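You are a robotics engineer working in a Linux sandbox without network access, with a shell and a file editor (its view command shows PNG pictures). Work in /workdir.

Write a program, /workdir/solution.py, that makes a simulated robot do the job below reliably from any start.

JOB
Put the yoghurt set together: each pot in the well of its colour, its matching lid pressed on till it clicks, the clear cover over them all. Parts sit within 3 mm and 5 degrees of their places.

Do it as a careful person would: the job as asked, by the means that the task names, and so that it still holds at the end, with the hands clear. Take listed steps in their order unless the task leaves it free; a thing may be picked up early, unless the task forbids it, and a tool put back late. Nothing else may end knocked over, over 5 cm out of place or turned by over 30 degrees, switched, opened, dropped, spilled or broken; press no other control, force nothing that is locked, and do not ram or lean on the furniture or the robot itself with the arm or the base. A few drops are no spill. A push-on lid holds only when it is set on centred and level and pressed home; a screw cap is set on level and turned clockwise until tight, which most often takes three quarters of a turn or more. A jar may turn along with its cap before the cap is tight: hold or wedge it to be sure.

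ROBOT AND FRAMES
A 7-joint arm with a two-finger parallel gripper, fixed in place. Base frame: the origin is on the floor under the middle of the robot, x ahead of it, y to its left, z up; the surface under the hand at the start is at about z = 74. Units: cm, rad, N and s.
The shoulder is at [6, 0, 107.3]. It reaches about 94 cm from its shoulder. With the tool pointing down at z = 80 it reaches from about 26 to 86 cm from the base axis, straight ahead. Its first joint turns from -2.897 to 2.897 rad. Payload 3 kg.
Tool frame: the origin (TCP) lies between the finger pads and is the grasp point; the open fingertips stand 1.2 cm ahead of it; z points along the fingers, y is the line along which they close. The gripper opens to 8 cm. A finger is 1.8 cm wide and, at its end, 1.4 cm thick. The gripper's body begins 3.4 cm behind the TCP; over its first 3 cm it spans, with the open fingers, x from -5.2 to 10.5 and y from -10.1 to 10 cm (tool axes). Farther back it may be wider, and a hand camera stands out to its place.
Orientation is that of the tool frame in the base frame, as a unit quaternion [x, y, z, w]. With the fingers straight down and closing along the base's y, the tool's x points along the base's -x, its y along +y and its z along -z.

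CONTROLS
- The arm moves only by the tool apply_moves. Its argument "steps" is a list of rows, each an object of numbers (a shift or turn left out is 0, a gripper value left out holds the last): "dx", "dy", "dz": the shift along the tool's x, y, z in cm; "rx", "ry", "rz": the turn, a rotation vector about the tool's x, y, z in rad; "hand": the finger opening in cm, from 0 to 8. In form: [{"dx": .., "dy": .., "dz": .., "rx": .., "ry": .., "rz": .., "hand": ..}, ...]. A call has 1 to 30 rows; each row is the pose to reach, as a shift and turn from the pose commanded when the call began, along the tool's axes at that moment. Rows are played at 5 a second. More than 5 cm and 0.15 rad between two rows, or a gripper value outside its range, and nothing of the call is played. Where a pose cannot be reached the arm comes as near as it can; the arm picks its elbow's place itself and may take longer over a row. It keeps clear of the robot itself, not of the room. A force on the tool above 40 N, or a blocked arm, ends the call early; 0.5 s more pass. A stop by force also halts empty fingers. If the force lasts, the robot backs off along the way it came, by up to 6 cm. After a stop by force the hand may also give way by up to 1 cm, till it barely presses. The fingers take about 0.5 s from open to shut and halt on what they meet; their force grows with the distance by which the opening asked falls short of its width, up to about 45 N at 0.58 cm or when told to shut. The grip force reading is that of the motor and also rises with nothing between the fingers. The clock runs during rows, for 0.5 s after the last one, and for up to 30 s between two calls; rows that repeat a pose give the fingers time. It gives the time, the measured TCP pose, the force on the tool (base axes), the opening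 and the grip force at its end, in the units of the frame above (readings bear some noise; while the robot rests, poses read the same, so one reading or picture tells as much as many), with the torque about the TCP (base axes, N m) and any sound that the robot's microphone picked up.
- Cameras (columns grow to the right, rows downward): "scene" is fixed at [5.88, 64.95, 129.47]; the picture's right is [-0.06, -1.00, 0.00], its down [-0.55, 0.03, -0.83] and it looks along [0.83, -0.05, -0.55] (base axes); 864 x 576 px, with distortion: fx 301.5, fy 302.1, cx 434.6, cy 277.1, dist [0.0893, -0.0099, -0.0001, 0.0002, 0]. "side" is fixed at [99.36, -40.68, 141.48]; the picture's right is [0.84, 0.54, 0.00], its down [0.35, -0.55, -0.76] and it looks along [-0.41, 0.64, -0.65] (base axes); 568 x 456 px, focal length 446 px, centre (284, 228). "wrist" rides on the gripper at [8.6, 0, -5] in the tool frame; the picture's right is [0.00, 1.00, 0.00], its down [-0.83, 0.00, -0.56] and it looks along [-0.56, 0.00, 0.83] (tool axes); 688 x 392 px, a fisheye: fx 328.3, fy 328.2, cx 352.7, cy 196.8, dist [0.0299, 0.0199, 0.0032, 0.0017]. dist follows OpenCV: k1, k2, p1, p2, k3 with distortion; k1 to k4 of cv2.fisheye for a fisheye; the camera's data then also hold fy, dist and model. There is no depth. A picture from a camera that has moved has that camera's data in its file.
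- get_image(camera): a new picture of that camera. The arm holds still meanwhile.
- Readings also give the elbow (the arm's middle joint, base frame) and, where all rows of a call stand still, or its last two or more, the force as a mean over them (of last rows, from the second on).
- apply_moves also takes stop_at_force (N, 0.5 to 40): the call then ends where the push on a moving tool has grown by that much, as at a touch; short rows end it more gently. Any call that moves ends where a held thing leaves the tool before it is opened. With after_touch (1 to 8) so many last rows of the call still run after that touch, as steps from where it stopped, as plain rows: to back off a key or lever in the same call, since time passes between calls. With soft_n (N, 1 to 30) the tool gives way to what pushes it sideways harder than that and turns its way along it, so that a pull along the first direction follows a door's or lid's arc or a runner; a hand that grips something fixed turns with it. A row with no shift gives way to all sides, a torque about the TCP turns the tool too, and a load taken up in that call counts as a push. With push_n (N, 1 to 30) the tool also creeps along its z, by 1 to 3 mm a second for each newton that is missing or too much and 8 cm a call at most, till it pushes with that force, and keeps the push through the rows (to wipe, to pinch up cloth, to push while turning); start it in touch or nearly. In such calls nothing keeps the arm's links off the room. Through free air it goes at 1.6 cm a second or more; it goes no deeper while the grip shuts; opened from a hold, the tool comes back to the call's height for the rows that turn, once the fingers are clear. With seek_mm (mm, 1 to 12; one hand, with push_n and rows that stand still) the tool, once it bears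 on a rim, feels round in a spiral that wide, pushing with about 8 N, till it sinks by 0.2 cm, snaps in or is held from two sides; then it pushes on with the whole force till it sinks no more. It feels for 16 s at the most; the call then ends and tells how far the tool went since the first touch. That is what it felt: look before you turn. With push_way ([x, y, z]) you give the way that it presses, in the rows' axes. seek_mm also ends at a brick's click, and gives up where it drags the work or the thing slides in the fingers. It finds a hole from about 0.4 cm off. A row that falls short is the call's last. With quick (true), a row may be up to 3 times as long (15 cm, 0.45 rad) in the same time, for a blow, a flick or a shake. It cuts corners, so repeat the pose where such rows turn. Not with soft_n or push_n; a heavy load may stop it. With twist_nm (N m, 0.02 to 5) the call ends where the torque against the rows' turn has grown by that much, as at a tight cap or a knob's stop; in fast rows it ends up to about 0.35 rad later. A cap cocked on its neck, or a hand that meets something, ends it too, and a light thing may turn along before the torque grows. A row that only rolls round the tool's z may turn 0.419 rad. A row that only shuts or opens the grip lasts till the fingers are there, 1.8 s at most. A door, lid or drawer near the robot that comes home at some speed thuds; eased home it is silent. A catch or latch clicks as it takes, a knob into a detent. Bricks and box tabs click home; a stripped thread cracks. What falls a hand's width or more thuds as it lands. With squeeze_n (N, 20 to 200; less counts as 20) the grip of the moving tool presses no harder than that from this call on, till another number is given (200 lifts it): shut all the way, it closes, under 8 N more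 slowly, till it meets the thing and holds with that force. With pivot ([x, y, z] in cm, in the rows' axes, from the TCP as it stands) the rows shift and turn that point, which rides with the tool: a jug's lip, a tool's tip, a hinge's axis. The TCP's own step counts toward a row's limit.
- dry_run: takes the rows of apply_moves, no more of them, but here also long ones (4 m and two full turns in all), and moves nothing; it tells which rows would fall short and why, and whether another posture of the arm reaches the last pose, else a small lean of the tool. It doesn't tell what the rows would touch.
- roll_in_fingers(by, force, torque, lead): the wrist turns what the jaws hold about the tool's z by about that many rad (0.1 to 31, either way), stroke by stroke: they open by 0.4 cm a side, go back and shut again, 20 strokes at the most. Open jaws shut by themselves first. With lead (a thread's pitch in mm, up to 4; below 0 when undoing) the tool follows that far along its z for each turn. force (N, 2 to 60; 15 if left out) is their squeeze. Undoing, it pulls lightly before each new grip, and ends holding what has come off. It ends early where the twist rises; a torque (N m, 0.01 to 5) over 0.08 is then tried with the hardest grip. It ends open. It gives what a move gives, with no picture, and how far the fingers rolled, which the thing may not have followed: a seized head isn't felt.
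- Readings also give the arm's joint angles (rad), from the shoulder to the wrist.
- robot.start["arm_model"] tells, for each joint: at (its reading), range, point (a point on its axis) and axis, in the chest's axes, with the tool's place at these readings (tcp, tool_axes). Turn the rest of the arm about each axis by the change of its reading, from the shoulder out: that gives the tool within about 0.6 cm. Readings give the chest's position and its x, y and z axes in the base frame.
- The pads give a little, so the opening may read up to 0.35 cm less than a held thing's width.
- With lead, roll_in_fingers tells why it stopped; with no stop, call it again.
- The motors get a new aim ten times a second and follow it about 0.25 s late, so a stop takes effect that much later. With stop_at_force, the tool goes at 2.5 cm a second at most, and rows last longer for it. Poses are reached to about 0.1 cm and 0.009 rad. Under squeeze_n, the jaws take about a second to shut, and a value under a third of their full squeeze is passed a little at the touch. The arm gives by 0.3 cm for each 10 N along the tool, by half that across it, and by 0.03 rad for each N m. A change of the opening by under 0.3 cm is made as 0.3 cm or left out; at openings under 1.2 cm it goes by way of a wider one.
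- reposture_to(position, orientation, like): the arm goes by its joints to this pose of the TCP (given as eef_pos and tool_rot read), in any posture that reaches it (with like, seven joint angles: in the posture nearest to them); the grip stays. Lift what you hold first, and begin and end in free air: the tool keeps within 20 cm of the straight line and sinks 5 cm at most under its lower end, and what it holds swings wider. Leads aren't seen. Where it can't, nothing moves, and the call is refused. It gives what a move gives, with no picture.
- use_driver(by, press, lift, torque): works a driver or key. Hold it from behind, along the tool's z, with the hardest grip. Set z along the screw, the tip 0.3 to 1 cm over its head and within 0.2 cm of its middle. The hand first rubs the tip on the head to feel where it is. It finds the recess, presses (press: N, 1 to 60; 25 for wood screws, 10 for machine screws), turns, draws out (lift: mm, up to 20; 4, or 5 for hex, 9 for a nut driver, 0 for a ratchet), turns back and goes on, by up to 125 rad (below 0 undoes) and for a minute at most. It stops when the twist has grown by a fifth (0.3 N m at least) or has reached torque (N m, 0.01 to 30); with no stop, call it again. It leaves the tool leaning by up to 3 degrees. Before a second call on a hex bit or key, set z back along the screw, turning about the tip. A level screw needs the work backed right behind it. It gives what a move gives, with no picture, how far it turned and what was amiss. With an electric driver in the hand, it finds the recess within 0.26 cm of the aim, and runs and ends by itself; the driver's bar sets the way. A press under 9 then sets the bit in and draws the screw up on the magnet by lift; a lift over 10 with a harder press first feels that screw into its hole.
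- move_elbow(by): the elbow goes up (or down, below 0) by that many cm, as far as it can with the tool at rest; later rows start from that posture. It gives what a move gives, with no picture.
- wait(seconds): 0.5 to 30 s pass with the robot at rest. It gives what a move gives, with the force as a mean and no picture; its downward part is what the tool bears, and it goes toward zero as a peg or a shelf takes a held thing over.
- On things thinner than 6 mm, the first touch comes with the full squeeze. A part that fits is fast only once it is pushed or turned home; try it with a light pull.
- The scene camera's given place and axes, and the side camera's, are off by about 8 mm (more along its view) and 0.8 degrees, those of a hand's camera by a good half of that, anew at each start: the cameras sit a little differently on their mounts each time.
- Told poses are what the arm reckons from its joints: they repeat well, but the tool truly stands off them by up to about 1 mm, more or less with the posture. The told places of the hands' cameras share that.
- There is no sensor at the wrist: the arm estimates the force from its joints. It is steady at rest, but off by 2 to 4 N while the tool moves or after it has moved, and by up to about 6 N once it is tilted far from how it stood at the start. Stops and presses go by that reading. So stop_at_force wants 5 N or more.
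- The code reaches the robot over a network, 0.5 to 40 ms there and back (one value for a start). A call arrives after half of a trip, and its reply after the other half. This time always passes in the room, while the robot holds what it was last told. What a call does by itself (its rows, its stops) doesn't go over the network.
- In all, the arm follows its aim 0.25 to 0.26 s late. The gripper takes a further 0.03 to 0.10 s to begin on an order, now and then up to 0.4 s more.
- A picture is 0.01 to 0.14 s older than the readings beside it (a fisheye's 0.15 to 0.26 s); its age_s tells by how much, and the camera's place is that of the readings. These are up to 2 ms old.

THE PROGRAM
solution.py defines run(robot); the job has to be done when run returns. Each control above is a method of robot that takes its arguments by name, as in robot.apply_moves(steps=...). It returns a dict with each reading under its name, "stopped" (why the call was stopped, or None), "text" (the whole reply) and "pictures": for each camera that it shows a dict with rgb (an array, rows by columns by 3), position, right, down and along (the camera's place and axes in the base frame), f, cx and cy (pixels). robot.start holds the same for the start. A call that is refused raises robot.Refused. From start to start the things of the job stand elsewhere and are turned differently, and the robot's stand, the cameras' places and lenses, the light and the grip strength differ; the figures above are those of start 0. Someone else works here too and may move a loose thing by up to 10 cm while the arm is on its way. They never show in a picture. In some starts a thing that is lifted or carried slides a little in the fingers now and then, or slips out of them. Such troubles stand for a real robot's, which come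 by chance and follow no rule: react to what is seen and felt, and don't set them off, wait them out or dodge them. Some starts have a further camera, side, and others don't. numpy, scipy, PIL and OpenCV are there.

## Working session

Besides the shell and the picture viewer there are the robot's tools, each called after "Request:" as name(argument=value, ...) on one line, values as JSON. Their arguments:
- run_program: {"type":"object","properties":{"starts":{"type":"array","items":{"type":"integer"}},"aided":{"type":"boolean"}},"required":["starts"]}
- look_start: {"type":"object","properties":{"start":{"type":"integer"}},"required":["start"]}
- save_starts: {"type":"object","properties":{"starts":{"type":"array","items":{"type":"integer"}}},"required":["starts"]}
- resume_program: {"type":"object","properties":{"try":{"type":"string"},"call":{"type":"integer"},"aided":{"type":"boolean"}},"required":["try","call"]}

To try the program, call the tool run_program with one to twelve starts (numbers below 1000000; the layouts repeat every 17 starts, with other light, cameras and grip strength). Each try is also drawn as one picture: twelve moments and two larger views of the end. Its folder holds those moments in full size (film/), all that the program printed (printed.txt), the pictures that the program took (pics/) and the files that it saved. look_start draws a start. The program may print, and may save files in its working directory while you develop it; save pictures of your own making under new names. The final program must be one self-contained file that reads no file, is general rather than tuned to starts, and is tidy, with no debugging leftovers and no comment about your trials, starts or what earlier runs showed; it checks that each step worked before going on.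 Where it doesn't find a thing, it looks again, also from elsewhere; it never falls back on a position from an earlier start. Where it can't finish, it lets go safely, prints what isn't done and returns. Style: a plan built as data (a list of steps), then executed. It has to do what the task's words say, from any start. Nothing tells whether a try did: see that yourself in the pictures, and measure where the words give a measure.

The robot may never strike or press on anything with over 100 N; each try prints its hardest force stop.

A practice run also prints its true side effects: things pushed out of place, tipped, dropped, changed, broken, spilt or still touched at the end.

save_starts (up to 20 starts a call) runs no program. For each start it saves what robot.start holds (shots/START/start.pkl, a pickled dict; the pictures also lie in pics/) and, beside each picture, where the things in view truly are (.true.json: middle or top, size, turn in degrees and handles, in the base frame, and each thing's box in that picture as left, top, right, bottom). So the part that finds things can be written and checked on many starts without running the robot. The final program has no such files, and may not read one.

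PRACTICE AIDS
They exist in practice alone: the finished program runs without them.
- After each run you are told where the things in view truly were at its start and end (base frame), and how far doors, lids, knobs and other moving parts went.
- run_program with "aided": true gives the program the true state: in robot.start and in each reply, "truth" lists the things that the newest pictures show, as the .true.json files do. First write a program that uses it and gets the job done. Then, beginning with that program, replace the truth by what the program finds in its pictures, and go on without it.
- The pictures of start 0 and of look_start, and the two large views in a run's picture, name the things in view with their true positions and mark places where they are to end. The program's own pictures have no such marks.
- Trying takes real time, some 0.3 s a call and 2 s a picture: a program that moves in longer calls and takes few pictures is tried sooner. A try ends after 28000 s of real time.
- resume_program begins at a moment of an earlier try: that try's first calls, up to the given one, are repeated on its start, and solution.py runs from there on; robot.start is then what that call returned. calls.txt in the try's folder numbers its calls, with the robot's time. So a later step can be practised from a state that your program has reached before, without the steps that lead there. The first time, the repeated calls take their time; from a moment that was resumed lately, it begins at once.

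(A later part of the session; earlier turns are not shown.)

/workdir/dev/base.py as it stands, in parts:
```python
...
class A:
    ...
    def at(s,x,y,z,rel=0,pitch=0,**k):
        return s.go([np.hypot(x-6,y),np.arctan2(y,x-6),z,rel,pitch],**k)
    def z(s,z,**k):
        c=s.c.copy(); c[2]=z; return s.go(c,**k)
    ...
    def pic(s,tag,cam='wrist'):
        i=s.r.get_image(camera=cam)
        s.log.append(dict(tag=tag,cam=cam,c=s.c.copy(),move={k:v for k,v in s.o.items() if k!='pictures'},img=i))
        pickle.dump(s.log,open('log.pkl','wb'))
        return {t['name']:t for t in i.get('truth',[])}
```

Request:
run_program(starts=[8], aided=true)

```text
start 8: the program ran to its end; ended at 86 s after 92 calls; force stops 0; side effects: none; picture: runs/006_start8/film.png
truly, at the start (base frame, cm): yoghurt maker middle [55.5, 33.6, 76.7], turned -31.0 degrees; red stoneware pot middle [41.4, 22.5, 77.5], turned 157.0 degrees; orange stoneware pot middle [45.9, 55.5, 77.5], turned 138.0 degrees; yellow stoneware pot middle [21.8, 40.6, 77.5], turned -85.0 degrees; green stoneware pot middle [23.3, 61.2, 77.5], turned 76.0 degrees; blue stoneware pot middle [37.0, 72.6, 77.5], turned -135.0 degrees; purple stoneware pot middle [39.7, 60.6, 77.5], turned -27.0 degrees; clear dome cover middle [86.9, 20.5, 78.9], turned -32.0 degrees; red pot lid middle [59.1, 9.1, 74.7], turned 179.0 degrees; orange pot lid middle [14.1, 46.0, 74.7], turned -56.0 degrees; yellow pot lid middle [38.9, 49.6, 74.7], turned -31.0 degrees; green pot lid middle [75.2, 2.0, 74.7], turned -156.0 degrees; blue pot lid middle [70.6, 9.9, 74.7], turned -33.0 degrees; purple pot lid middle [36.6, 37.3, 74.7], turned 80.0 degrees; leaflet middle [72.0, 60.4, 87.3], turned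 -31.0 degrees
truly, at the end (base frame, cm): yoghurt maker middle [55.5, 33.6, 76.7], turned -31.0 degrees; red stoneware pot middle [49.2, 30.2, 80.8], turned -118.0 degrees; orange stoneware pot middle [55.2, 26.4, 80.8], turned 83.0 degrees; yellow stoneware pot middle [21.8, 40.2, 77.5], turned -87.0 degrees; green stoneware pot middle [23.3, 61.2, 77.5], turned 76.0 degrees; blue stoneware pot middle [37.0, 72.6, 77.5], turned -135.0 degrees; purple stoneware pot middle [39.5, 60.7, 77.5], turned -27.0 degrees; clear dome cover middle [86.9, 20.5, 78.9], turned -32.0 degrees; red pot lid middle [49.2, 30.2, 84.0], turned -72.0 degrees; orange pot lid middle [55.2, 26.4, 84.0], turned -138.0 degrees; yellow pot lid middle [38.9, 49.6, 74.7], turned -31.0 degrees; green pot lid middle [75.2, 2.0, 74.7], turned -156.0 degrees; blue pot lid middle [70.6, 9.9, 74.7], turned -33.0 degrees; purple pot lid middle [36.6, 37.3, 74.7], turned 80.0 degrees; leaflet middle [72.0, 60.4, 87.3], turned -31.0 degrees
-0.5, 1.1, -0.2] g 5.51 33.9 [0.637, 0.339, -0.143, 2.197, 0.087, 0.602, 0.463] None {'mean force': [0.05, 0.87, -0.45]}
t78.7 [55.92  0.49 80.   -0.52  0.  ] {'stop_at_force': 8} pos [55.27, 26.4, 85.62] err [-0.02 -0.    5.62] [-0.004 -0.008  0.007] F [0.4, 0.4, 0.6] g 5.51 33.7 [0.635, 0.368, -0.14, 2.197, 0.089, 0.571, 0.464] stopped in row 7: the force on the tool changed by as much as was asked; the commanded pose now lies on the row's line, as far along as the tool got {'stopped in row 7': "the force on the tool changed by as much as was asked; the commanded pose now lies on the row's line, as far along as the tool got"}
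    TEXT 
{'name': 'orange pot lid', 'centre': [55.1, 26.4, 84.9], 'size': [5.6, 5.6, 1.5], 'yaw': -137.0, 'tilt': 8, 'foot_top_z': [83.6, 86.2]}
t81.9 [55.9   0.49 83.62 -0.53 -0.01] {'stop_at_force': 25} pos [55.44, 26.4, 84.64] err [0.17 0.   1.02] [-0.006  0.002  0.   ] F [-0.3, 0.7, 18.1] g 5.51 33.9 [0.628, 0.396, -0.133, 2.187, 0.099, 0.557, 0.457] None {'mean force': [-0.22, 0.62, 18.05], 'heard': 'snap'}
{'name': 'orange pot lid', 'centre': [55.2, 26.4, 84.0], 'size': [5.6, 5.6, 1.5], 'yaw': -138.0, 'tilt': 0, 'foot_top_z': [83.2, 84.7]}
clock: 81.9
eef_pos: [55.44, 26.4, 84.64]
tool_rot: [0.017, 1.0, 0.003, 0.003]
force: [-0.3, 0.7, 18.1]
mean force: [-0.22, 0.62, 18.05]
wrist_torque: [-0.37, 0.03, 0.14]
grip_width: 5.51
grip_force: 33.9
joint angles: [0.628, 0.396, -0.133, 2.187, 0.099, 0.557, 0.457]
elbow: [22.61, 10.7, 133.3]
joints allow a turn about the tool's z of: [2.269, -4.887]
chest position: [-0.04, -0.01, 107.3]
chest axes: [[1.0, 0.0, 0.0003], [0.0, 1.0, 0.0002], [-0.0003, -0.0002, 1.0]]
heard: snap
t83.3 [55.9   0.49 83.62 -0.53 -0.01] {} pos [55.43, 26.4, 84.63] err [0.16 0.   1.01] [-0.006  0.002  0.   ] F [0.2, 0.7, 1.0] g 6.53 0.1 [0.628, 0.394, -0.133, 2.189, 0.098, 0.557, 0.457] None {'mean force': [0.24, 0.67, 1.23]}
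t84.6 [55.9   0.49 92.   -0.53 -0.01] {} pos [55.27, 26.36, 92.06] err [ 0.   -0.04  0.06] [0.002 0.004 0.002] F [0.0, 1.2, -1.1] g 6.53 0.0 [0.641, 0.241, -0.15, 2.182, 0.049, 0.723, 0.494] None {'mean force': [-0.21, 0.89, -0.66]}
{'name': 'orange pot lid', 'centre': [55.2, 26.4, 84.0], 'size': [5.6, 5.6, 1.5], 'yaw': -138.0, 'tilt': 0, 'foot_top_z': [83.2, 84.7]}
t86.0 [55.9   0.49 98.   -0.53 -0.01] {} pos [55.25, 26.35, 98.04] err [-0.02 -0.05  0.04] [0.002 0.004 0.002] F [0.7, 1.2, 0.3] g 8.0 0.1 [0.641, 0.14, -0.15, 2.142, 0.024, 0.86, 0.511] None {'mean force': [0.58, 0.59, 0.36]}
```

```bash
cd /workdir; cut -c1-330 runs/006_start8/printed.txt | head -90; python3 - <<'E'
import pickle,cv2,numpy as np
L=pickle.load(open('/workdir/runs/006_start8/log.pkl','rb'))
ims=[]
for l in L:
    im=cv2.resize(l['img']['pictures'][l['cam']]['rgb'][...,::-1].copy(),(688,392)); cv2.putText(im,l['tag'],(5,20),0,.7,(0,255,255),2); ims.append(im)
print(len(ims))
def sheet(n,ii):
    x=[ims[i] for i in ii]; x+=[x[0]*0]*(-len(x)%3)
    cv2.imwrite(f'/workdir/v/{n}.png',np.vstack([np.hstack(x[i:i+3]) for i in range(0,len(x),3)]))
sheet('a',[0,1,2,3,4,5,6,8,9,15,16,19]); sheet('b',[20,21,22,23,24,25,26,28,29,30,33,39])
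E
```

```text
t2.0 [ 41.95   0.57 100.     0.     0.  ] {} pos [41.42, 22.49, 100.01] err [ 0.02 -0.01  0.01] [0.    0.    0.001] F [0.3, -0.1, -1.3] g 8.0 0.0 [0.675, -0.29, -0.11, 2.581, -0.044, 0.848, 0.033] None {'mean force': [0.52, -0.13, -1.12]}
t3.5 [41.95  0.57 88.    0.    0.  ] {} pos [41.38, 22.45, 88.02] err [-0.02 -0.05  0.02] [0.002 0.001 0.001] F [-0.6, -0.5, -0.4] g 8.0 0.0 [0.672, -0.007, -0.106, 2.667, -0.003, 0.482, 0.002] None {'mean force': [-0.11, -0.04, -0.92]}
t4.8 [41.95  0.57 83.    0.    0.  ] {} pos [41.41, 22.5, 83.0] err [ 0.01 -0.    0.  ] [0.002 0.001 0.001] F [0.7, 0.2, 0.6] g 8.0 0.0 [0.665, 0.15, -0.091, 2.662, 0.038, 0.332, -0.026] None {'mean force': [0.68, 0.08, 0.14]}
t6.0 [41.95  0.57 80.    0.    0.  ] {} pos [41.36, 22.52, 80.0] err [-0.04  0.02  0.  ] [0.002 0.001 0.001] F [0.0, -0.3, 0.3] g 8.0 0.1 [0.653, 0.248, -0.07, 2.648, 0.066, 0.248, -0.047] None {'mean force': [0.53, 0.14, -0.14]}
t7.4 [41.95  0.57 80.    0.    0.  ] {} pos [41.37, 22.51, 80.01] err [-0.03  0.01  0.01] [0.    0.    0.001] F [-0.1, -0.2, 0.1] g 4.9 34.5 [0.651, 0.248, -0.07, 2.648, 0.066, 0.248, -0.047] None {'mean force': [-0.02, -0.27, 0.23]}
t8.9 [41.95  0.57 92.    0.    0.  ] {} pos [41.35, 22.49, 92.0] err [-0.05 -0.01  0.  ] [0.002 0.001 0.001] F [-0.9, 2.5, -0.9] g 4.9 33.8 [0.658, -0.117, -0.093, 2.655, -0.021, 0.604, 0.016] None {'mean force': [-0.78, 1.69, -0.49]}
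t12.1 [52.66  0.61 92.    1.46  0.  ] {} pos [49.13, 30.2, 91.98] err [-0.03  0.03 -0.02] [-0.001  0.003  0.005] F [-1.2, -0.6, -0.8] g 4.9 33.7 [0.644, 0.159, -0.033, 2.297, 0.003, 0.684, -1.454] None {'mean force': [-0.73, -0.55, -0.71]}
t13.4 [52.66  0.61 86.3   1.46  0.  ] {} pos [49.09, 30.18, 86.34] err [-0.07  0.01  0.04] [-0.001  0.003  0.005] F [-0.7, 0.2, -1.3] g 4.9 33.5 [0.703, 0.281, -0.089, 2.311, 0.04, 0.552, -1.478] None {'mean force': [-0.24, 0.26, -1.88]}
t15.7 [52.66  0.61 79.    1.46  0.  ] {'stop_at_force': 10} pos [49.2, 30.25, 83.28] err [0.04 0.08 4.28] [-0.001  0.003  0.005] F [-0.3, 0.3, 2.3] g 4.9 33.8 [0.689, 0.356, -0.073, 2.3, 0.049, 0.487, -1.485] stopped in row 9: the force on the tool changed by as much as was asked; the commanded pose now lies on the row's line, a
    TEXT 
{'name': 'red stoneware pot', 'centre': [49.2, 30.2, 80.8], 'size': [5.0, 5.0, 7.0], 'yaw': -118.0, 'tilt': 0, 'foot_top_z': [77.3, 84.3]}
t16.7 [52.74  0.61 83.28  1.45  0.  ] {} pos [49.19, 30.13, 83.28] err [-0.01 -0.12  0.  ] [-0.001 -0.    -0.   ] F [2.1, 0.2, 1.6] g 6.5 0.1 [0.688, 0.354, -0.073, 2.304, 0.049, 0.485, -1.487] None {}
t18.0 [52.74  0.61 92.    1.45  0.  ] {} pos [49.11, 30.11, 92.01] err [-0.09 -0.14  0.01] [-0.001 -0.    -0.   ] F [0.7, 1.2, 1.0] g 6.5 0.0 [0.684, 0.157, -0.073, 2.299, 0.014, 0.684, -1.463] None {'mean force': [0.46, 0.83, 1.07]}
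{'name': 'red stoneware pot', 'centre': [49.2, 30.2, 80.8], 'size': [5.0, 5.0, 7.0], 'yaw': -118.0, 'tilt': 0, 'foot_top_z': [77.3, 84.3]}
t19.3 [52.74  0.61 98.    1.45  0.  ] {} pos [49.12, 30.07, 97.96] err [-0.08 -0.18 -0.04] [-0.001  0.    -0.009] F [0.9, 0.9, 0.4] g 8.0 0.1 [0.677, 0.051, -0.068, 2.258, 0.0, 0.831, -1.463] None {'mean force': [0.68, 0.89, 0.58]}
t21.8 [ 68.35   0.95 100.     0.     0.  ] {} pos [45.67, 55.35, 100.09] err [-0.23 -0.15  0.09] [ 0.001 -0.002 -0.004] F [1.2, 1.2, -0.6] g 8.0 0.0 [1.0, 0.468, -0.061, 1.6, 0.03, 1.073, -0.019] None {'mean force': [0.62, 1.29, -0.48]}
t23.3 [68.35  0.95 88.    0.    0.  ] {} pos [45.7, 55.41, 88.07] err [-0.2  -0.09  0.07] [ 0.001 -0.002 -0.006] F [1.4, 1.3, -1.2] g 8.0 0.0 [0.984, 0.625, -0.04, 1.674, 0.03, 0.841, -0.021] None {'mean force': [1.44, 1.09, -0.88]}
t24.7 [68.35  0.95 83.    0.    0.  ] {} pos [45.69, 55.43, 83.05] err [-0.21 -0.07  0.05] [ 0.001 -0.002 -0.006] F [0.1, 0.5, -0.2] g 8.0 0.1 [0.977, 0.712, -0.031, 1.669, 0.028, 0.759, -0.019] None {'mean force': [0.06, 0.7, -0.65]}
t25.8 [68.35  0.95 80.    0.    0.  ] {} pos [45.75, 55.4, 80.12] err [-0.15 -0.1   0.12] [-0.002 -0.001 -0.004] F [2.4, 0.8, 1.4] g 8.0 0.1 [0.993, 0.77, -0.049, 1.656, 0.054, 0.717, -0.035] None {'mean force': [1.53, 0.63, 1.27]}
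t27.3 [68.35  0.95 80.    0.    0.  ] {} pos [45.72, 55.4, 80.1] err [-0.18 -0.1   0.1 ] [-0.004 -0.002 -0.004] F [2.0, 0.9, 0.0] g 4.96 34.2 [0.99, 0.768, -0.047, 1.656, 0.056, 0.716, -0.037] None {'mean force': [2.08, 0.83, 0.16]}
t28.8 [68.35  0.95 92.    0.    0.  ] {} pos [45.72, 55.36, 92.05] err [-0.18 -0.14  0.05] [-0.004 -0.002 -0.004] F [1.7, 0.8, -1.2] g 4.96 33.7 [0.986, 0.564, -0.044, 1.663, 0.033, 0.913, -0.024] None {'mean force': [1.24, 0.63, -0.87]}
t31.4 [55.92  0.49 92.   -0.52  0.  ] {} pos [55.21, 26.32, 91.93] err [-0.08 -0.08 -0.07] [-0.006  0.002 -0.005] F [-0.5, 1.6, 1.1] g 4.96 33.7 [0.824, 0.251, -0.337, 2.182, 0.133, 0.724, 0.417] None {'mean force': [-0.31, 0.85, 0.46]}
t32.7 [55.92  0.49 86.3  -0.52  0.  ] {} pos [55.25, 26.32, 86.23] err [-0.04 -0.08 -0.07] [-0.006  0.002 -0.007] F [-0.4, 0.3, -0.1] g 4.96 34.1 [0.792, 0.37, -0.297, 2.19, 0.197, 0.604, 0.372] None {'mean force': [0.01, 0.12, -0.54]}
t35.0 [55.92  0.49 79.   -0.52  0.  ] {'stop_at_force': 10} pos [55.28, 26.34, 83.34] err [-0.01 -0.06  4.34] [-0.006  0.002 -0.007] F [0.4, 0.0, 0.8] g 4.96 33.4 [0.771, 0.435, -0.269, 2.183, 0.227, 0.548, 0.351] stopped in row 8: the force on the tool changed by as much as was asked; the commanded pose now lies on the row's li
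    TEXT 
{'name': 'orange stoneware pot', 'centre': [55.4, 26.4, 80.8], 'size': [5.0, 5.0, 7.0], 'yaw': 82.0, 'tilt': 0, 'foot_top_z': [77.3, 84.3]}
t35.8 [55.88  0.49 83.34 -0.51  0.  ] {} pos [55.3, 26.35, 83.33] err [ 0.02  0.01 -0.01] [ 0.004 -0.    -0.   ] F [0.5, 0.7, -1.0] g 6.47 0.2 [0.778, 0.436, -0.276, 2.18, 0.216, 0.553, 0.361] None {}
t37.1 [55.88  0.49 92.   -0.51  0.  ] {} pos [55.24, 26.38, 92.02] err [-0.04  0.04  0.02] [ 0.004 -0.    -0.   ] F [0.9, 1.0, 0.2] g 6.47 0.1 [0.81, 0.253, -0.321, 2.176, 0.115, 0.731, 0.431] None {'mean force': [0.31, 0.61, 0.6]}
{'name': 'orange stoneware pot', 'centre': [55.4, 26.4, 80.8], 'size': [5.0, 5.0, 7.0], 'yaw': 82.0, 'tilt': 0, 'foot_top_z': [77.3, 84.3]}
t38.4 [55.88  0.49 98.   -0.51  0.  ] {} pos [55.26, 26.37, 97.99] err [-0.02  0.03 -0.01] [ 0.004 -0.    -0.   ] F [0.0, 0.7, 0.4] g 7.95 0.0 [0.815, 0.148, -0.33, 2.138, 0.059, 0.867, 0.469] None {'mean force': [-0.21, 0.67, 0.61]}
t40.1 [53.87  0.17 98.    0.    0.  ] {} pos [59.02, 9.14, 98.05] err [-0.08  0.04  0.05] [ 0.003 -0.006  0.001] F [1.3, 0.7, -1.4] g 7.95 0.1 [0.599, 0.087, -0.431, 2.22, 0.047, 0.838, -0.03] None {'mean force': [1.52, 0.12, -0.71]}
t41.6 [53.87  0.17 85.    0.    0.  ] {} pos [59.05, 9.09, 85.06] err [-0.05 -0.01  0.06] [ 0.002 -0.002  0.001] F [1.2, 0.4, 0.2] g 7.95 0.1 [0.581, 0.365, -0.394, 2.26, 0.258, 0.557, -0.178] None {'mean force': [0.97, 0.77, -0.17]}
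t43.0 [53.87  0.17 80.    0.    0.  ] {} pos [59.05, 9.08, 80.05] err [-0.05 -0.02  0.05] [ 0.002 -0.002  0.001] F [0.1, 1.3, -0.1] g 7.95 0.1 [0.527, 0.483, -0.325, 2.239, 0.337, 0.461, -0.232] None {'mean force': [0.45, 0.79, -0.31]}
t44.4 [53.87  0.17 75.5   0.    0.  ] {} pos [59.04, 9.09, 75.55] err [-0.06 -0.01  0.05] [ 0.002 -0.002  0.001] F [-0.1, 0.8, -0.3] g 7.95 0.0 [0.475, 0.595, -0.26, 2.206, 0.389, 0.382, -0.272] None {'mean force': [0.4, 0.86, -0.29]}
t45.8 [53.87  0.17 75.5   0.    0.  ] {} pos [59.04, 9.09, 75.55] err [-0.06 -0.01  0.05] [ 0.002 -0.002  0.001] F [0.0, 0.7, -0.2] g 5.45 34.2 [0.475, 0.595, -0.26, 2.206, 0.391, 0.382, -0.272] None {'mean force': [-0.06, 0.74, -0.23]}
t47.6 [53.87  0.17 92.    0.    0.  ] {} pos [58.99, 9.1, 92.08] err [-0.11  0.    0.08] [ 0.002 -0.002  0.001] F [-0.3, -0.5, -1.3] g 5.45 34.2 [0.599, 0.204, -0.429, 2.255, 0.127, 0.703, -0.087] None {'mean force': [-0.46, -0.35, -0.63]}
t51.4 [52.66  0.61 92.    1.46  0.  ] {} pos [49.12, 30.16, 92.01] err [-0.04 -0.01  0.01] [-0.006  0.001  0.005] F [1.6, 0.9, 0.5] g 5.45 34.1 [0.654, 0.161, -0.044, 2.293, 0.009, 0.693, -1.456] None {'mean force': [1.11, 0.8, 0.09]}
t52.7 [52.66  0.61 87.    1.46  0.  ] {} pos [49.13, 30.22, 86.98] err [-0.03  0.05 -0.02] [-0.006  0.001  0.005] F [-0.3, 0.2, -0.6] g 5.45 33.9 [0.728, 0.269, -0.113, 2.304, 0.052, 0.576, -1.485] None {'mean force': [-0.33, 0.46, -0.8]}
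t55.2 [52.66  0.61 80.    1.46  0.  ] {'stop_at_force': 8} pos [49.16, 30.22, 84.91] err [0.   0.05 4.91] [-0.006  0.001  0.008] F [0.1, 1.1, 1.5] g 5.45 33.6 [0.719, 0.318, -0.103, 2.302, 0.061, 0.529, -1.492] stopped in row 9: the force on the tool changed by as much as was asked; the commanded pose now lies on the row's line,
    TEXT 
{'name': 'red pot lid', 'centre': [49.1, 30.3, 84.1], 'size': [5.6, 5.6, 1.5], 'yaw': -73.0, 'tilt': 0, 'foot_top_z': [83.3, 84.9]}
t57.5 [52.69  0.61 82.91  1.45  0.  ] {'stop_at_force': 25} pos [49.21, 30.2, 84.77] err [ 0.05 -0.02  1.86] [ 0.001  0.005 -0.012] F [0.7, 0.8, 1.7] g 5.45 33.9 [0.716, 0.319, -0.099, 2.306, 0.051, 0.518, -1.492] stopped in row 8: the force on the tool changed by as much as was asked; the commanded pose now lies on the row's li
    TEXT 
{'name': 'red pot lid', 'centre': [49.2, 30.3, 84.0], 'size': [5.6, 5.6, 1.5], 'yaw': -72.0, 'tilt': 0, 'foot_top_z': [83.2, 84.7]}
clock: 57.5
eef_pos: [49.21, 30.2, 84.77]
tool_rot: [0.86, -0.51, 0.003, 0.001]
force: [0.7, 0.8, 1.7]
wrist_torque: [-0.28, 0.01, 0.21]
grip_width: 5.45
grip_force: 33.9
joint angles: [0.716, 0.319, -0.099, 2.306, 0.051, 0.518, -1.492]
elbow: [19.88, 11.0, 134.7]
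joints allow a turn about the tool's z of: [4.189, -2.967]
chest position: [-0.01, 0.01, 107.3]
chest axes: [[1.0, 0.0, 0.0], [0.0, 1.0, 0.0], [0.0, 0.0, 1.0]]
heard: snap
stopped in row 8: the force on the tool changed by as much as was asked; the commanded pose now lies on the row's line, as far along as the tool got
t58.7 [52.72  0.61 84.77  1.46  0.01] {} pos [49.19, 30.2, 84.74] err [-0.02  0.   -0.03] [ 0.001 -0.     0.   ] F [-0.5, 0.7, 0.3] g 6.55 0.0 [0.716, 0.319, -0.099, 2.306, 0.051, 0.517, -1.492] None {}
t60.0 [52.72  0.61 92.    1.46  0.01] {} pos [49.15, 30.19, 91.95] err [-0.06 -0.01 -0.05] [0.001 0.    0.003] F [-0.5, -0.3, 1.1] g 6.55 0.2 [0.712, 0.161, -0.101, 2.297, 0.016, 0.684, -1.468] None {'mean force': [-0.33, 0.2, 1.2]}
{'name': 'red pot lid', 'centre': [49.2, 30.2, 84.0], 'size': [5.6, 5.6, 1.5], 'yaw': -72.0, 'tilt': 0, 'foot_top_z': [83.2, 84.7]}
t61.4 [52.72  0.61 98.    1.46  0.01] {} pos [49.13, 30.13, 98.01] err [-0.08 -0.07  0.01] [0.001 0.    0.003] F [1.2, 1.5, 0.0] g 8.0 0.0 [0.707, 0.051, -0.094, 2.258, -0.002, 0.831, -1.457] None {'mean force': [0.99, 1.39, 0.62]}
t64.3 [46.71  1.4  98.    0.    0.  ] {} pos [14.05, 46.16, 97.93] err [-0.05  0.16 -0.07] [ 0.001 -0.004  0.004] F [0.0, 1.2, -0.4] g 8.0 0.1 [1.044, -0.115, 0.354, 2.456, 0.054, 0.791, -0.035] None {'mean force': [-0.11, 1.12, -0.86]}
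t65.8 [46.71  1.4  85.    0.    0.  ] {} pos [14.09, 46.2, 84.99] err [-0.01  0.2  -0.01] [ 0.003 -0.003  0.004] F [0.1, 0.3, 0.9] g 8.0 0.0 [1.112, 0.197, 0.269, 2.506, -0.124, 0.443, 0.094] None {'mean force': [0.22, 0.84, 0.35]}
t67.2 [46.71  1.4  80.    0.    0.  ] {} pos [14.11, 46.24, 79.98] err [ 0.01  0.24 -0.02] [ 0.003 -0.003  0.004] F [0.5, 0.5, 0.6] g 8.0 0.0 [1.147, 0.342, 0.211, 2.484, -0.225, 0.326, 0.168] None {'mean force': [0.4, 0.64, 0.16]}
t68.5 [46.71  1.4  75.5   0.    0.  ] {} pos [14.17, 46.19, 75.48] err [ 0.07  0.19 -0.02] [ 0.003 -0.003  0.003] F [0.4, 0.3, -0.6] g 8.0 0.2 [1.201, 0.475, 0.143, 2.447, -0.293, 0.23, 0.22] None {'mean force': [0.37, 0.53, -0.55]}
t70.0 [46.71  1.4  75.5   0.    0.  ] {} pos [14.19, 46.25, 75.47] err [ 0.09  0.25 -0.03] [ 0.003 -0.003  0.003] F [1.0, -0.2, 2.0] g 5.51 34.1 [1.203, 0.476, 0.141, 2.443, -0.295, 0.232, 0.222] None {'mean force': [0.57, -0.19, 0.83]}
t71.8 [46.71  1.4  92.    0.    0.  ] {} pos [14.14, 46.18, 91.99] err [ 0.04  0.18 -0.01] [ 0.003 -0.003  0.003] F [0.3, 1.8, -0.5] g 5.51 33.9 [1.049, 0.016, 0.347, 2.496, -0.01, 0.627, 0.01] None {'mean force': [0.19, 1.24, -0.13]}
t75.2 [55.92  0.49 92.   -0.52  0.  ] {} pos [55.18, 26.28, 91.94] err [-0.11 -0.12 -0.06] [-0.004 -0.006  0.007] F [0.0, -0.1, -0.2] g 5.51 34.2 [0.649, 0.237, -0.161, 2.189, 0.061, 0.71, 0.482] None {'mean force': [0.64, 0.02, 0.03]}
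t76.6 [55.92  0.49 87.   -0.52  0.  ] {} pos [55.22, 26.36, 87.0] err [-0.07 -0.04  0.  ] [-0.004 -0.006  0.007] F [-0.5, 1.1, -0.2] g 5.51 33.9 [0.637, 0.339, -0.143, 2.197, 0.087, 0.602, 0.463] None {'mean force': [0.05, 0.87, -0.45]}
t78.7 [55.92  0.49 80.   -0.52  0.  ] {'stop_at_force': 8} pos [55.27, 26.4, 85.62] err [-0.02 -0.    5.62] [-0.004 -0.008  0.007] F [0.4, 0.4, 0.6] g 5.51 33.7 [0.635, 0.368, -0.14, 2.197, 0.089, 0.571, 0.464] stopped in row 7: the force on the tool changed by as much as was asked; the commanded pose now lies on the row's line,
    TEXT 
{'name': 'orange pot lid', 'centre': [55.1, 26.4, 84.9], 'size': [5.6, 5.6, 1.5], 'yaw': -137.0, 'tilt': 8, 'foot_top_z': [83.6, 86.2]}
t81.9 [55.9   0.49 83.62 -0.53 -0.01] {'stop_at_force': 25} pos [55.44, 26.4, 84.64] err [0.17 0.   1.02] [-0.006  0.002  0.   ] F [-0.3, 0.7, 18.1] g 5.51 33.9 [0.628, 0.396, -0.133, 2.187, 0.099, 0.557, 0.457] None {'mean force': [-0.22, 0.62, 18.05], 'heard': 'snap'}
{'name': 'orange pot lid', 'centre': [55.2, 26.4, 84.0], 'size': [5.6, 5.6, 1.5], 'yaw': -138.0, 'tilt': 0, 'foot_top_z': [83.2, 84.7]}
clock: 81.9
eef_pos: [55.44, 26.4, 84.64]
tool_rot: [0.017, 1.0, 0.003, 0.003]
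force: [-0.3, 0.7, 18.1]
mean force: [-0.22, 0.62, 18.05]
wrist_torque: [-0.37, 0.03, 0.14]
grip_width: 5.51
grip_force: 33.9
joint angles: [0.628, 0.396, -0.133, 2.187, 0.099, 0.557, 0.457]
elbow: [22.61, 10.7, 133.3]
joints allow a turn about the tool's z of: [2.269, -4.887]
chest position: [-0.04, -0.01, 107.3]
chest axes: [[1.0, 0.0, 0.0003], [0.0, 1.0, 0.0002], [-0.0003, -0.0002, 1.0]]
heard: snap
t83.3 [55.9   0.49 83.62 -0.53 -0.01] {} pos [55.43, 26.4, 84.63] err [0.16 0.   1.01] [-0.006  0.002  0.   ] F [0.2, 0.7, 1.0] g 6.53 0.1 [0.628, 0.394, -0.133, 2.189, 0.098, 0.557, 0.457] None {'mean force': [0.24, 0.67, 1.23]}
42
```

View /workdir/v/a.png

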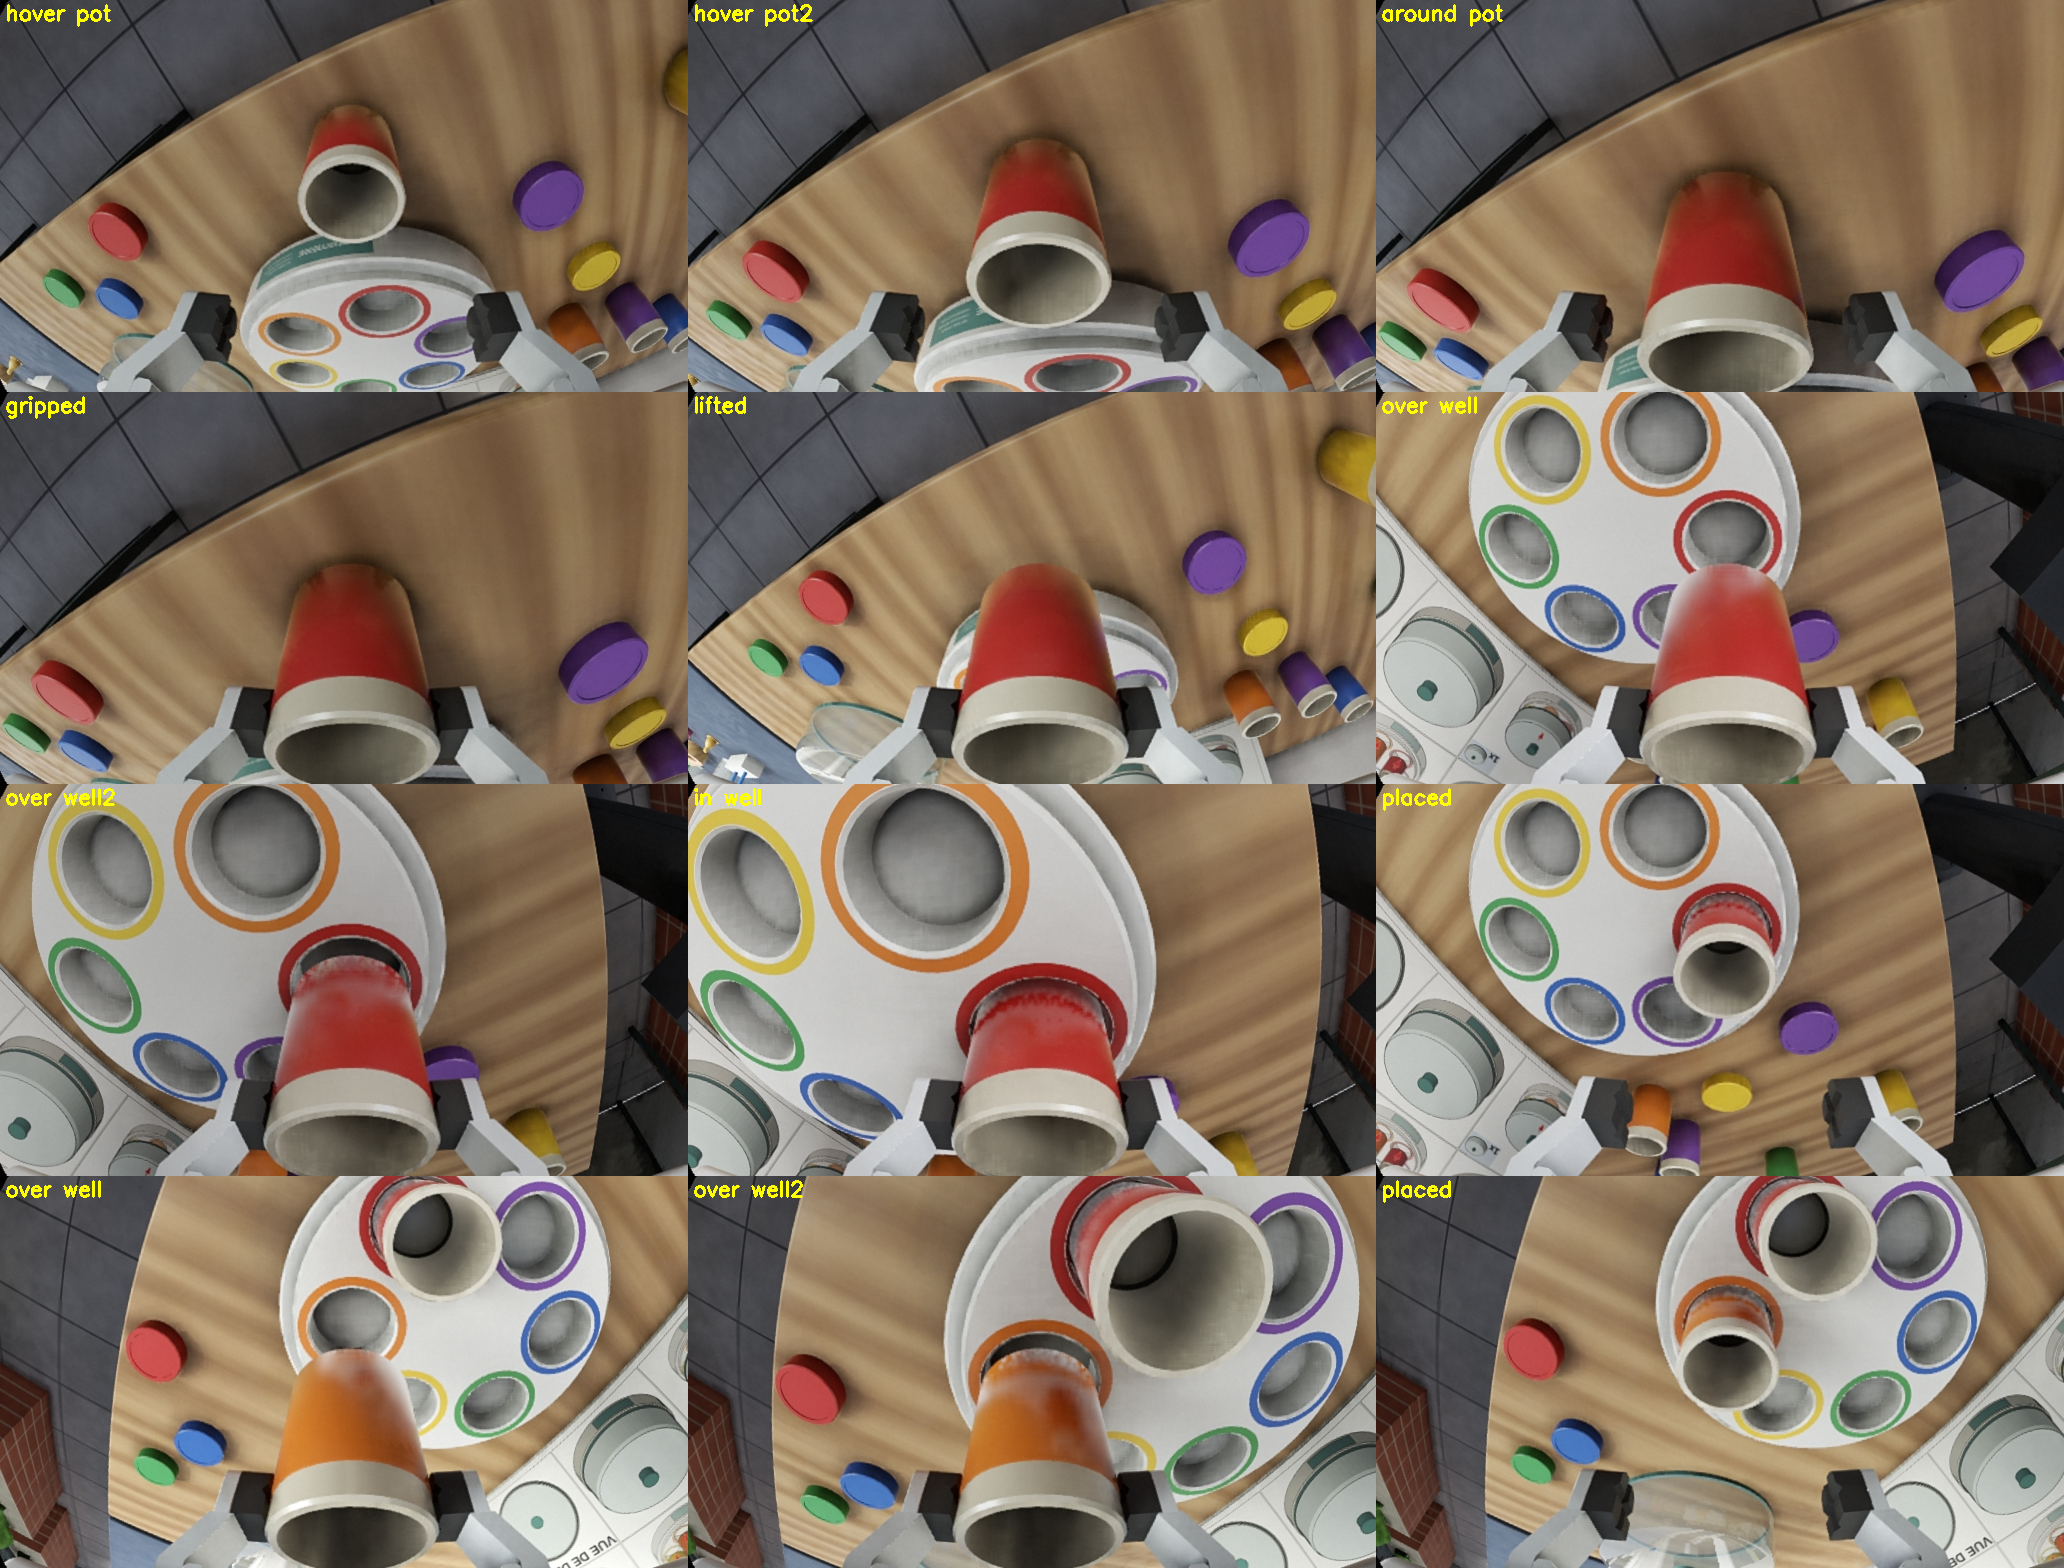

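View /workdir/v/b.png

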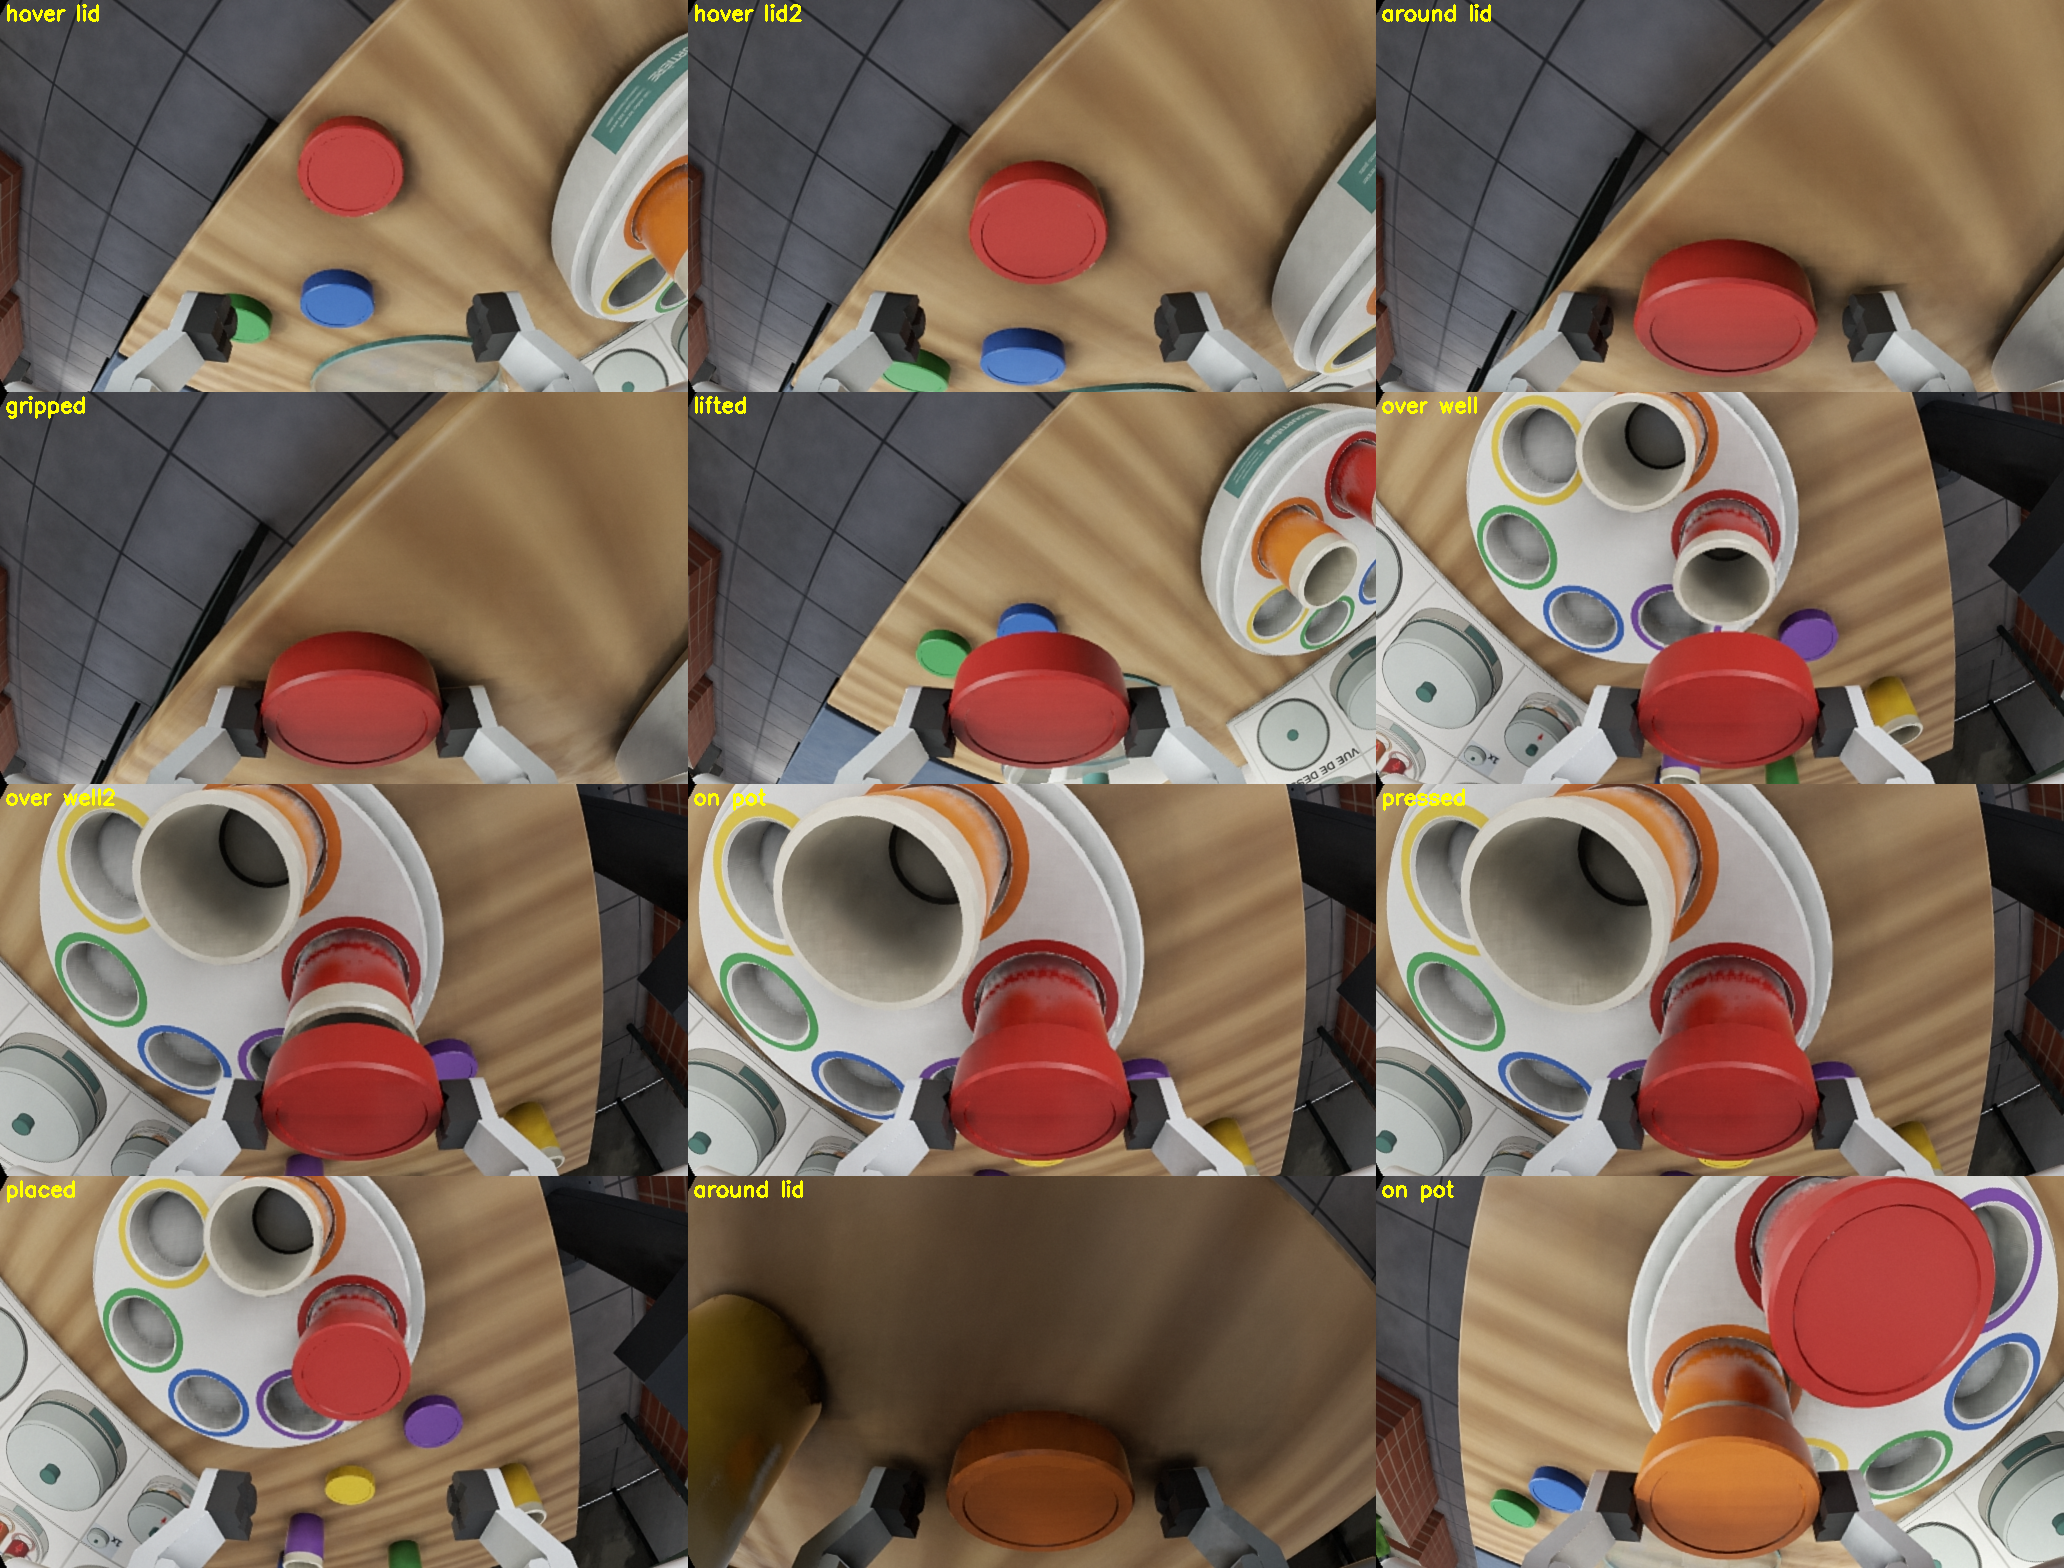

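```bash
cd /workdir; cat dev/base.py > solution.py; cat >> solution.py <<'E'
def run(robot):
    a=A(robot)
    a.pic('bg','scene')
    a.z(116)
    cam=np.array(robot.start['pictures']['scene']['position'])
    p=np.array([38,50.]); az=np.arctan2(p[1],p[0]-6); los=np.arctan2(*(p-cam[:2])[::-1])
    for k in range(8):
        rel=(los+k*np.pi/4-az+1.9)%(2*np.pi)-1.9
        if rel>3.6: continue
        a.at(*p,118,rel); a.pic(f'h{k}','scene')
    a.at(45,-10,118,0); a.pic('bg2','scene')
E
```

```text
(no output)
```

Request:
run_program(starts=[0], aided=true)

```text
start 0: the program ran to its end; ended at 25 s after 19 calls; force stops 0; side effects: none; picture: runs/007_start0/film.png
truly, at the start (base frame, cm): yoghurt maker middle [64.1, 33.5, 76.7], turned 139.0 degrees; red stoneware pot middle [39.5, 36.8, 77.5], turned -168.0 degrees; orange stoneware pot middle [55.1, 63.1, 77.5], turned 166.0 degrees; yellow stoneware pot middle [43.6, 57.4, 77.5], turned 57.0 degrees; green stoneware pot middle [56.0, 74.1, 77.5], turned 102.0 degrees; blue stoneware pot middle [30.6, 57.9, 77.5], turned 120.0 degrees; purple stoneware pot middle [53.2, 54.7, 77.5], turned 45.0 degrees; clear dome cover middle [88.0, 15.5, 78.9], turned -46.0 degrees; red pot lid middle [69.6, 5.3, 74.7], turned 111.0 degrees; orange pot lid middle [31.1, 42.5, 74.7], turned 145.0 degrees; yellow pot lid middle [39.0, 48.1, 74.7], turned -31.0 degrees; green pot lid middle [83.4, -5.1, 74.7], turned 114.0 degrees; blue pot lid middle [59.2, 14.5, 74.7], turned -137.0 degrees; purple pot lid middle [52.1, 19.7, 74.7], turned 58.0 degrees
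truly, at the end (base frame, cm): yoghurt maker middle [64.1, 33.5, 76.7], turned 139.0 degrees; red stoneware pot middle [39.5, 36.8, 77.5], turned -168.0 degrees; orange stoneware pot middle [55.1, 63.1, 77.5], turned 166.0 degrees; yellow stoneware pot middle [43.6, 57.4, 77.5], turned 57.0 degrees; green stoneware pot middle [56.0, 74.1, 77.5], turned 102.0 degrees; blue stoneware pot middle [30.6, 57.9, 77.5], turned 120.0 degrees; purple stoneware pot middle [53.2, 54.7, 77.5], turned 45.0 degrees; clear dome cover middle [88.0, 15.5, 78.9], turned -46.0 degrees; red pot lid middle [69.6, 5.3, 74.7], turned 111.0 degrees; orange pot lid middle [31.1, 42.5, 74.7], turned 145.0 degrees; yellow pot lid middle [39.0, 48.1, 74.7], turned -31.0 degrees; green pot lid middle [83.4, -5.1, 74.7], turned 114.0 degrees; blue pot lid middle [59.2, 14.5, 74.7], turned -137.0 degrees; purple pot lid middle [52.1, 19.7, 74.7], turned 58.0 degrees
t1.8 [ 38.56   1.25 116.    -1.25  -0.  ] {} pos [18.01, 36.57, 116.02] err [-0.06 -0.05  0.02] [ 0.     0.    -0.002] F [-0.7, 0.4, 0.6] g 8.0 0.0 [1.222, -0.552, 0.026, 2.381, 0.014, 1.312, 1.237] None {'mean force': [-0.7, 0.75, 1.45]}
t3.9 [ 59.36   1.   118.    -1.44   0.  ] {} pos [37.96, 50.01, 118.03] err [-0.04  0.01  0.03] [ 0.003 -0.005  0.002] F [-1.0, 1.1, 2.1] g 8.0 0.1 [1.037, 0.098, -0.035, 1.665, -0.002, 1.381, 1.44] None {'mean force': [0.01, 0.74, 1.46]}
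t6.1 [ 59.36   1.   118.    -0.65   0.  ] {} pos [37.95, 49.97, 118.04] err [-0.05 -0.03  0.04] [0.001 0.004 0.   ] F [-0.2, 0.8, 2.6] g 8.0 0.0 [0.993, 0.098, 0.009, 1.663, 0.0, 1.384, 0.654] None {'mean force': [-0.28, 1.02, 2.31]}
t8.2 [ 59.36   1.   118.     0.13   0.  ] {} pos [38.0, 49.96, 118.01] err [ 0.   -0.04  0.01] [0.001 0.003 0.002] F [-0.4, 1.8, 2.0] g 8.0 0.0 [0.951, 0.099, 0.052, 1.662, -0.007, 1.384, -0.127] None {'mean force': [-0.4, 1.6, 1.95]}
t10.4 [ 59.36   1.   118.     0.92   0.  ] {} pos [37.96, 49.99, 118.02] err [-0.04 -0.01  0.02] [-0.     0.003  0.002] F [0.1, 1.1, 0.8] g 8.0 0.0 [0.911, 0.099, 0.098, 1.663, -0.012, 1.382, -0.909] None {'mean force': [0.13, 1.13, 0.72]}
t12.6 [ 59.36   1.   118.     1.7    0.  ] {} pos [37.99, 49.98, 118.02] err [-0.01 -0.02  0.02] [ 0.001  0.004 -0.   ] F [0.5, 1.3, 1.1] g 8.0 0.1 [0.869, 0.098, 0.141, 1.665, -0.017, 1.379, -1.693] None {'mean force': [0.42, 1.16, 1.18]}
t14.7 [ 59.36   1.   118.     2.49   0.  ] {} pos [37.96, 50.04, 118.02] err [-0.04  0.04  0.02] [-0.001  0.004 -0.002] F [0.1, 0.8, 1.0] g 8.0 0.1 [0.829, 0.098, 0.183, 1.669, -0.021, 1.374, -2.477] None {'mean force': [0.09, 0.75, 1.0]}
t16.9 [ 59.36   1.   118.     3.28   0.  ] {} pos [37.97, 50.03, 118.03] err [-0.03  0.03  0.03] [-0.003  0.001  0.002] F [-0.6, -0.1, 0.9] g 8.0 0.2 [0.789, 0.099, 0.227, 1.665, -0.026, 1.379, -3.255] None {'mean force': [-0.4, 0.59, 0.95]}
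t23.5 [ 40.26  -0.25 118.     0.     0.  ] {} pos [47.64, -5.75, 118.0] err [ 0.04 -0.01  0.  ] [ 0.    -0.002  0.004] F [0.0, 0.5, 0.3] g 8.0 0.0 [0.03, -0.447, -0.138, 2.241, -0.061, 1.342, -0.239] None {}
t25.0 [ 40.26  -0.25 118.     0.     0.  ] {} pos [44.99, -9.93, 117.98] err [-0.01  0.07 -0.02] [-0.002 -0.004 -0.002] F [0.1, 1.8, 1.5] g 8.0 0.1 [-0.084, -0.506, -0.136, 2.29, -0.065, 1.349, 0.061] None {'mean force': [0.0, 1.06, 1.23]}
```

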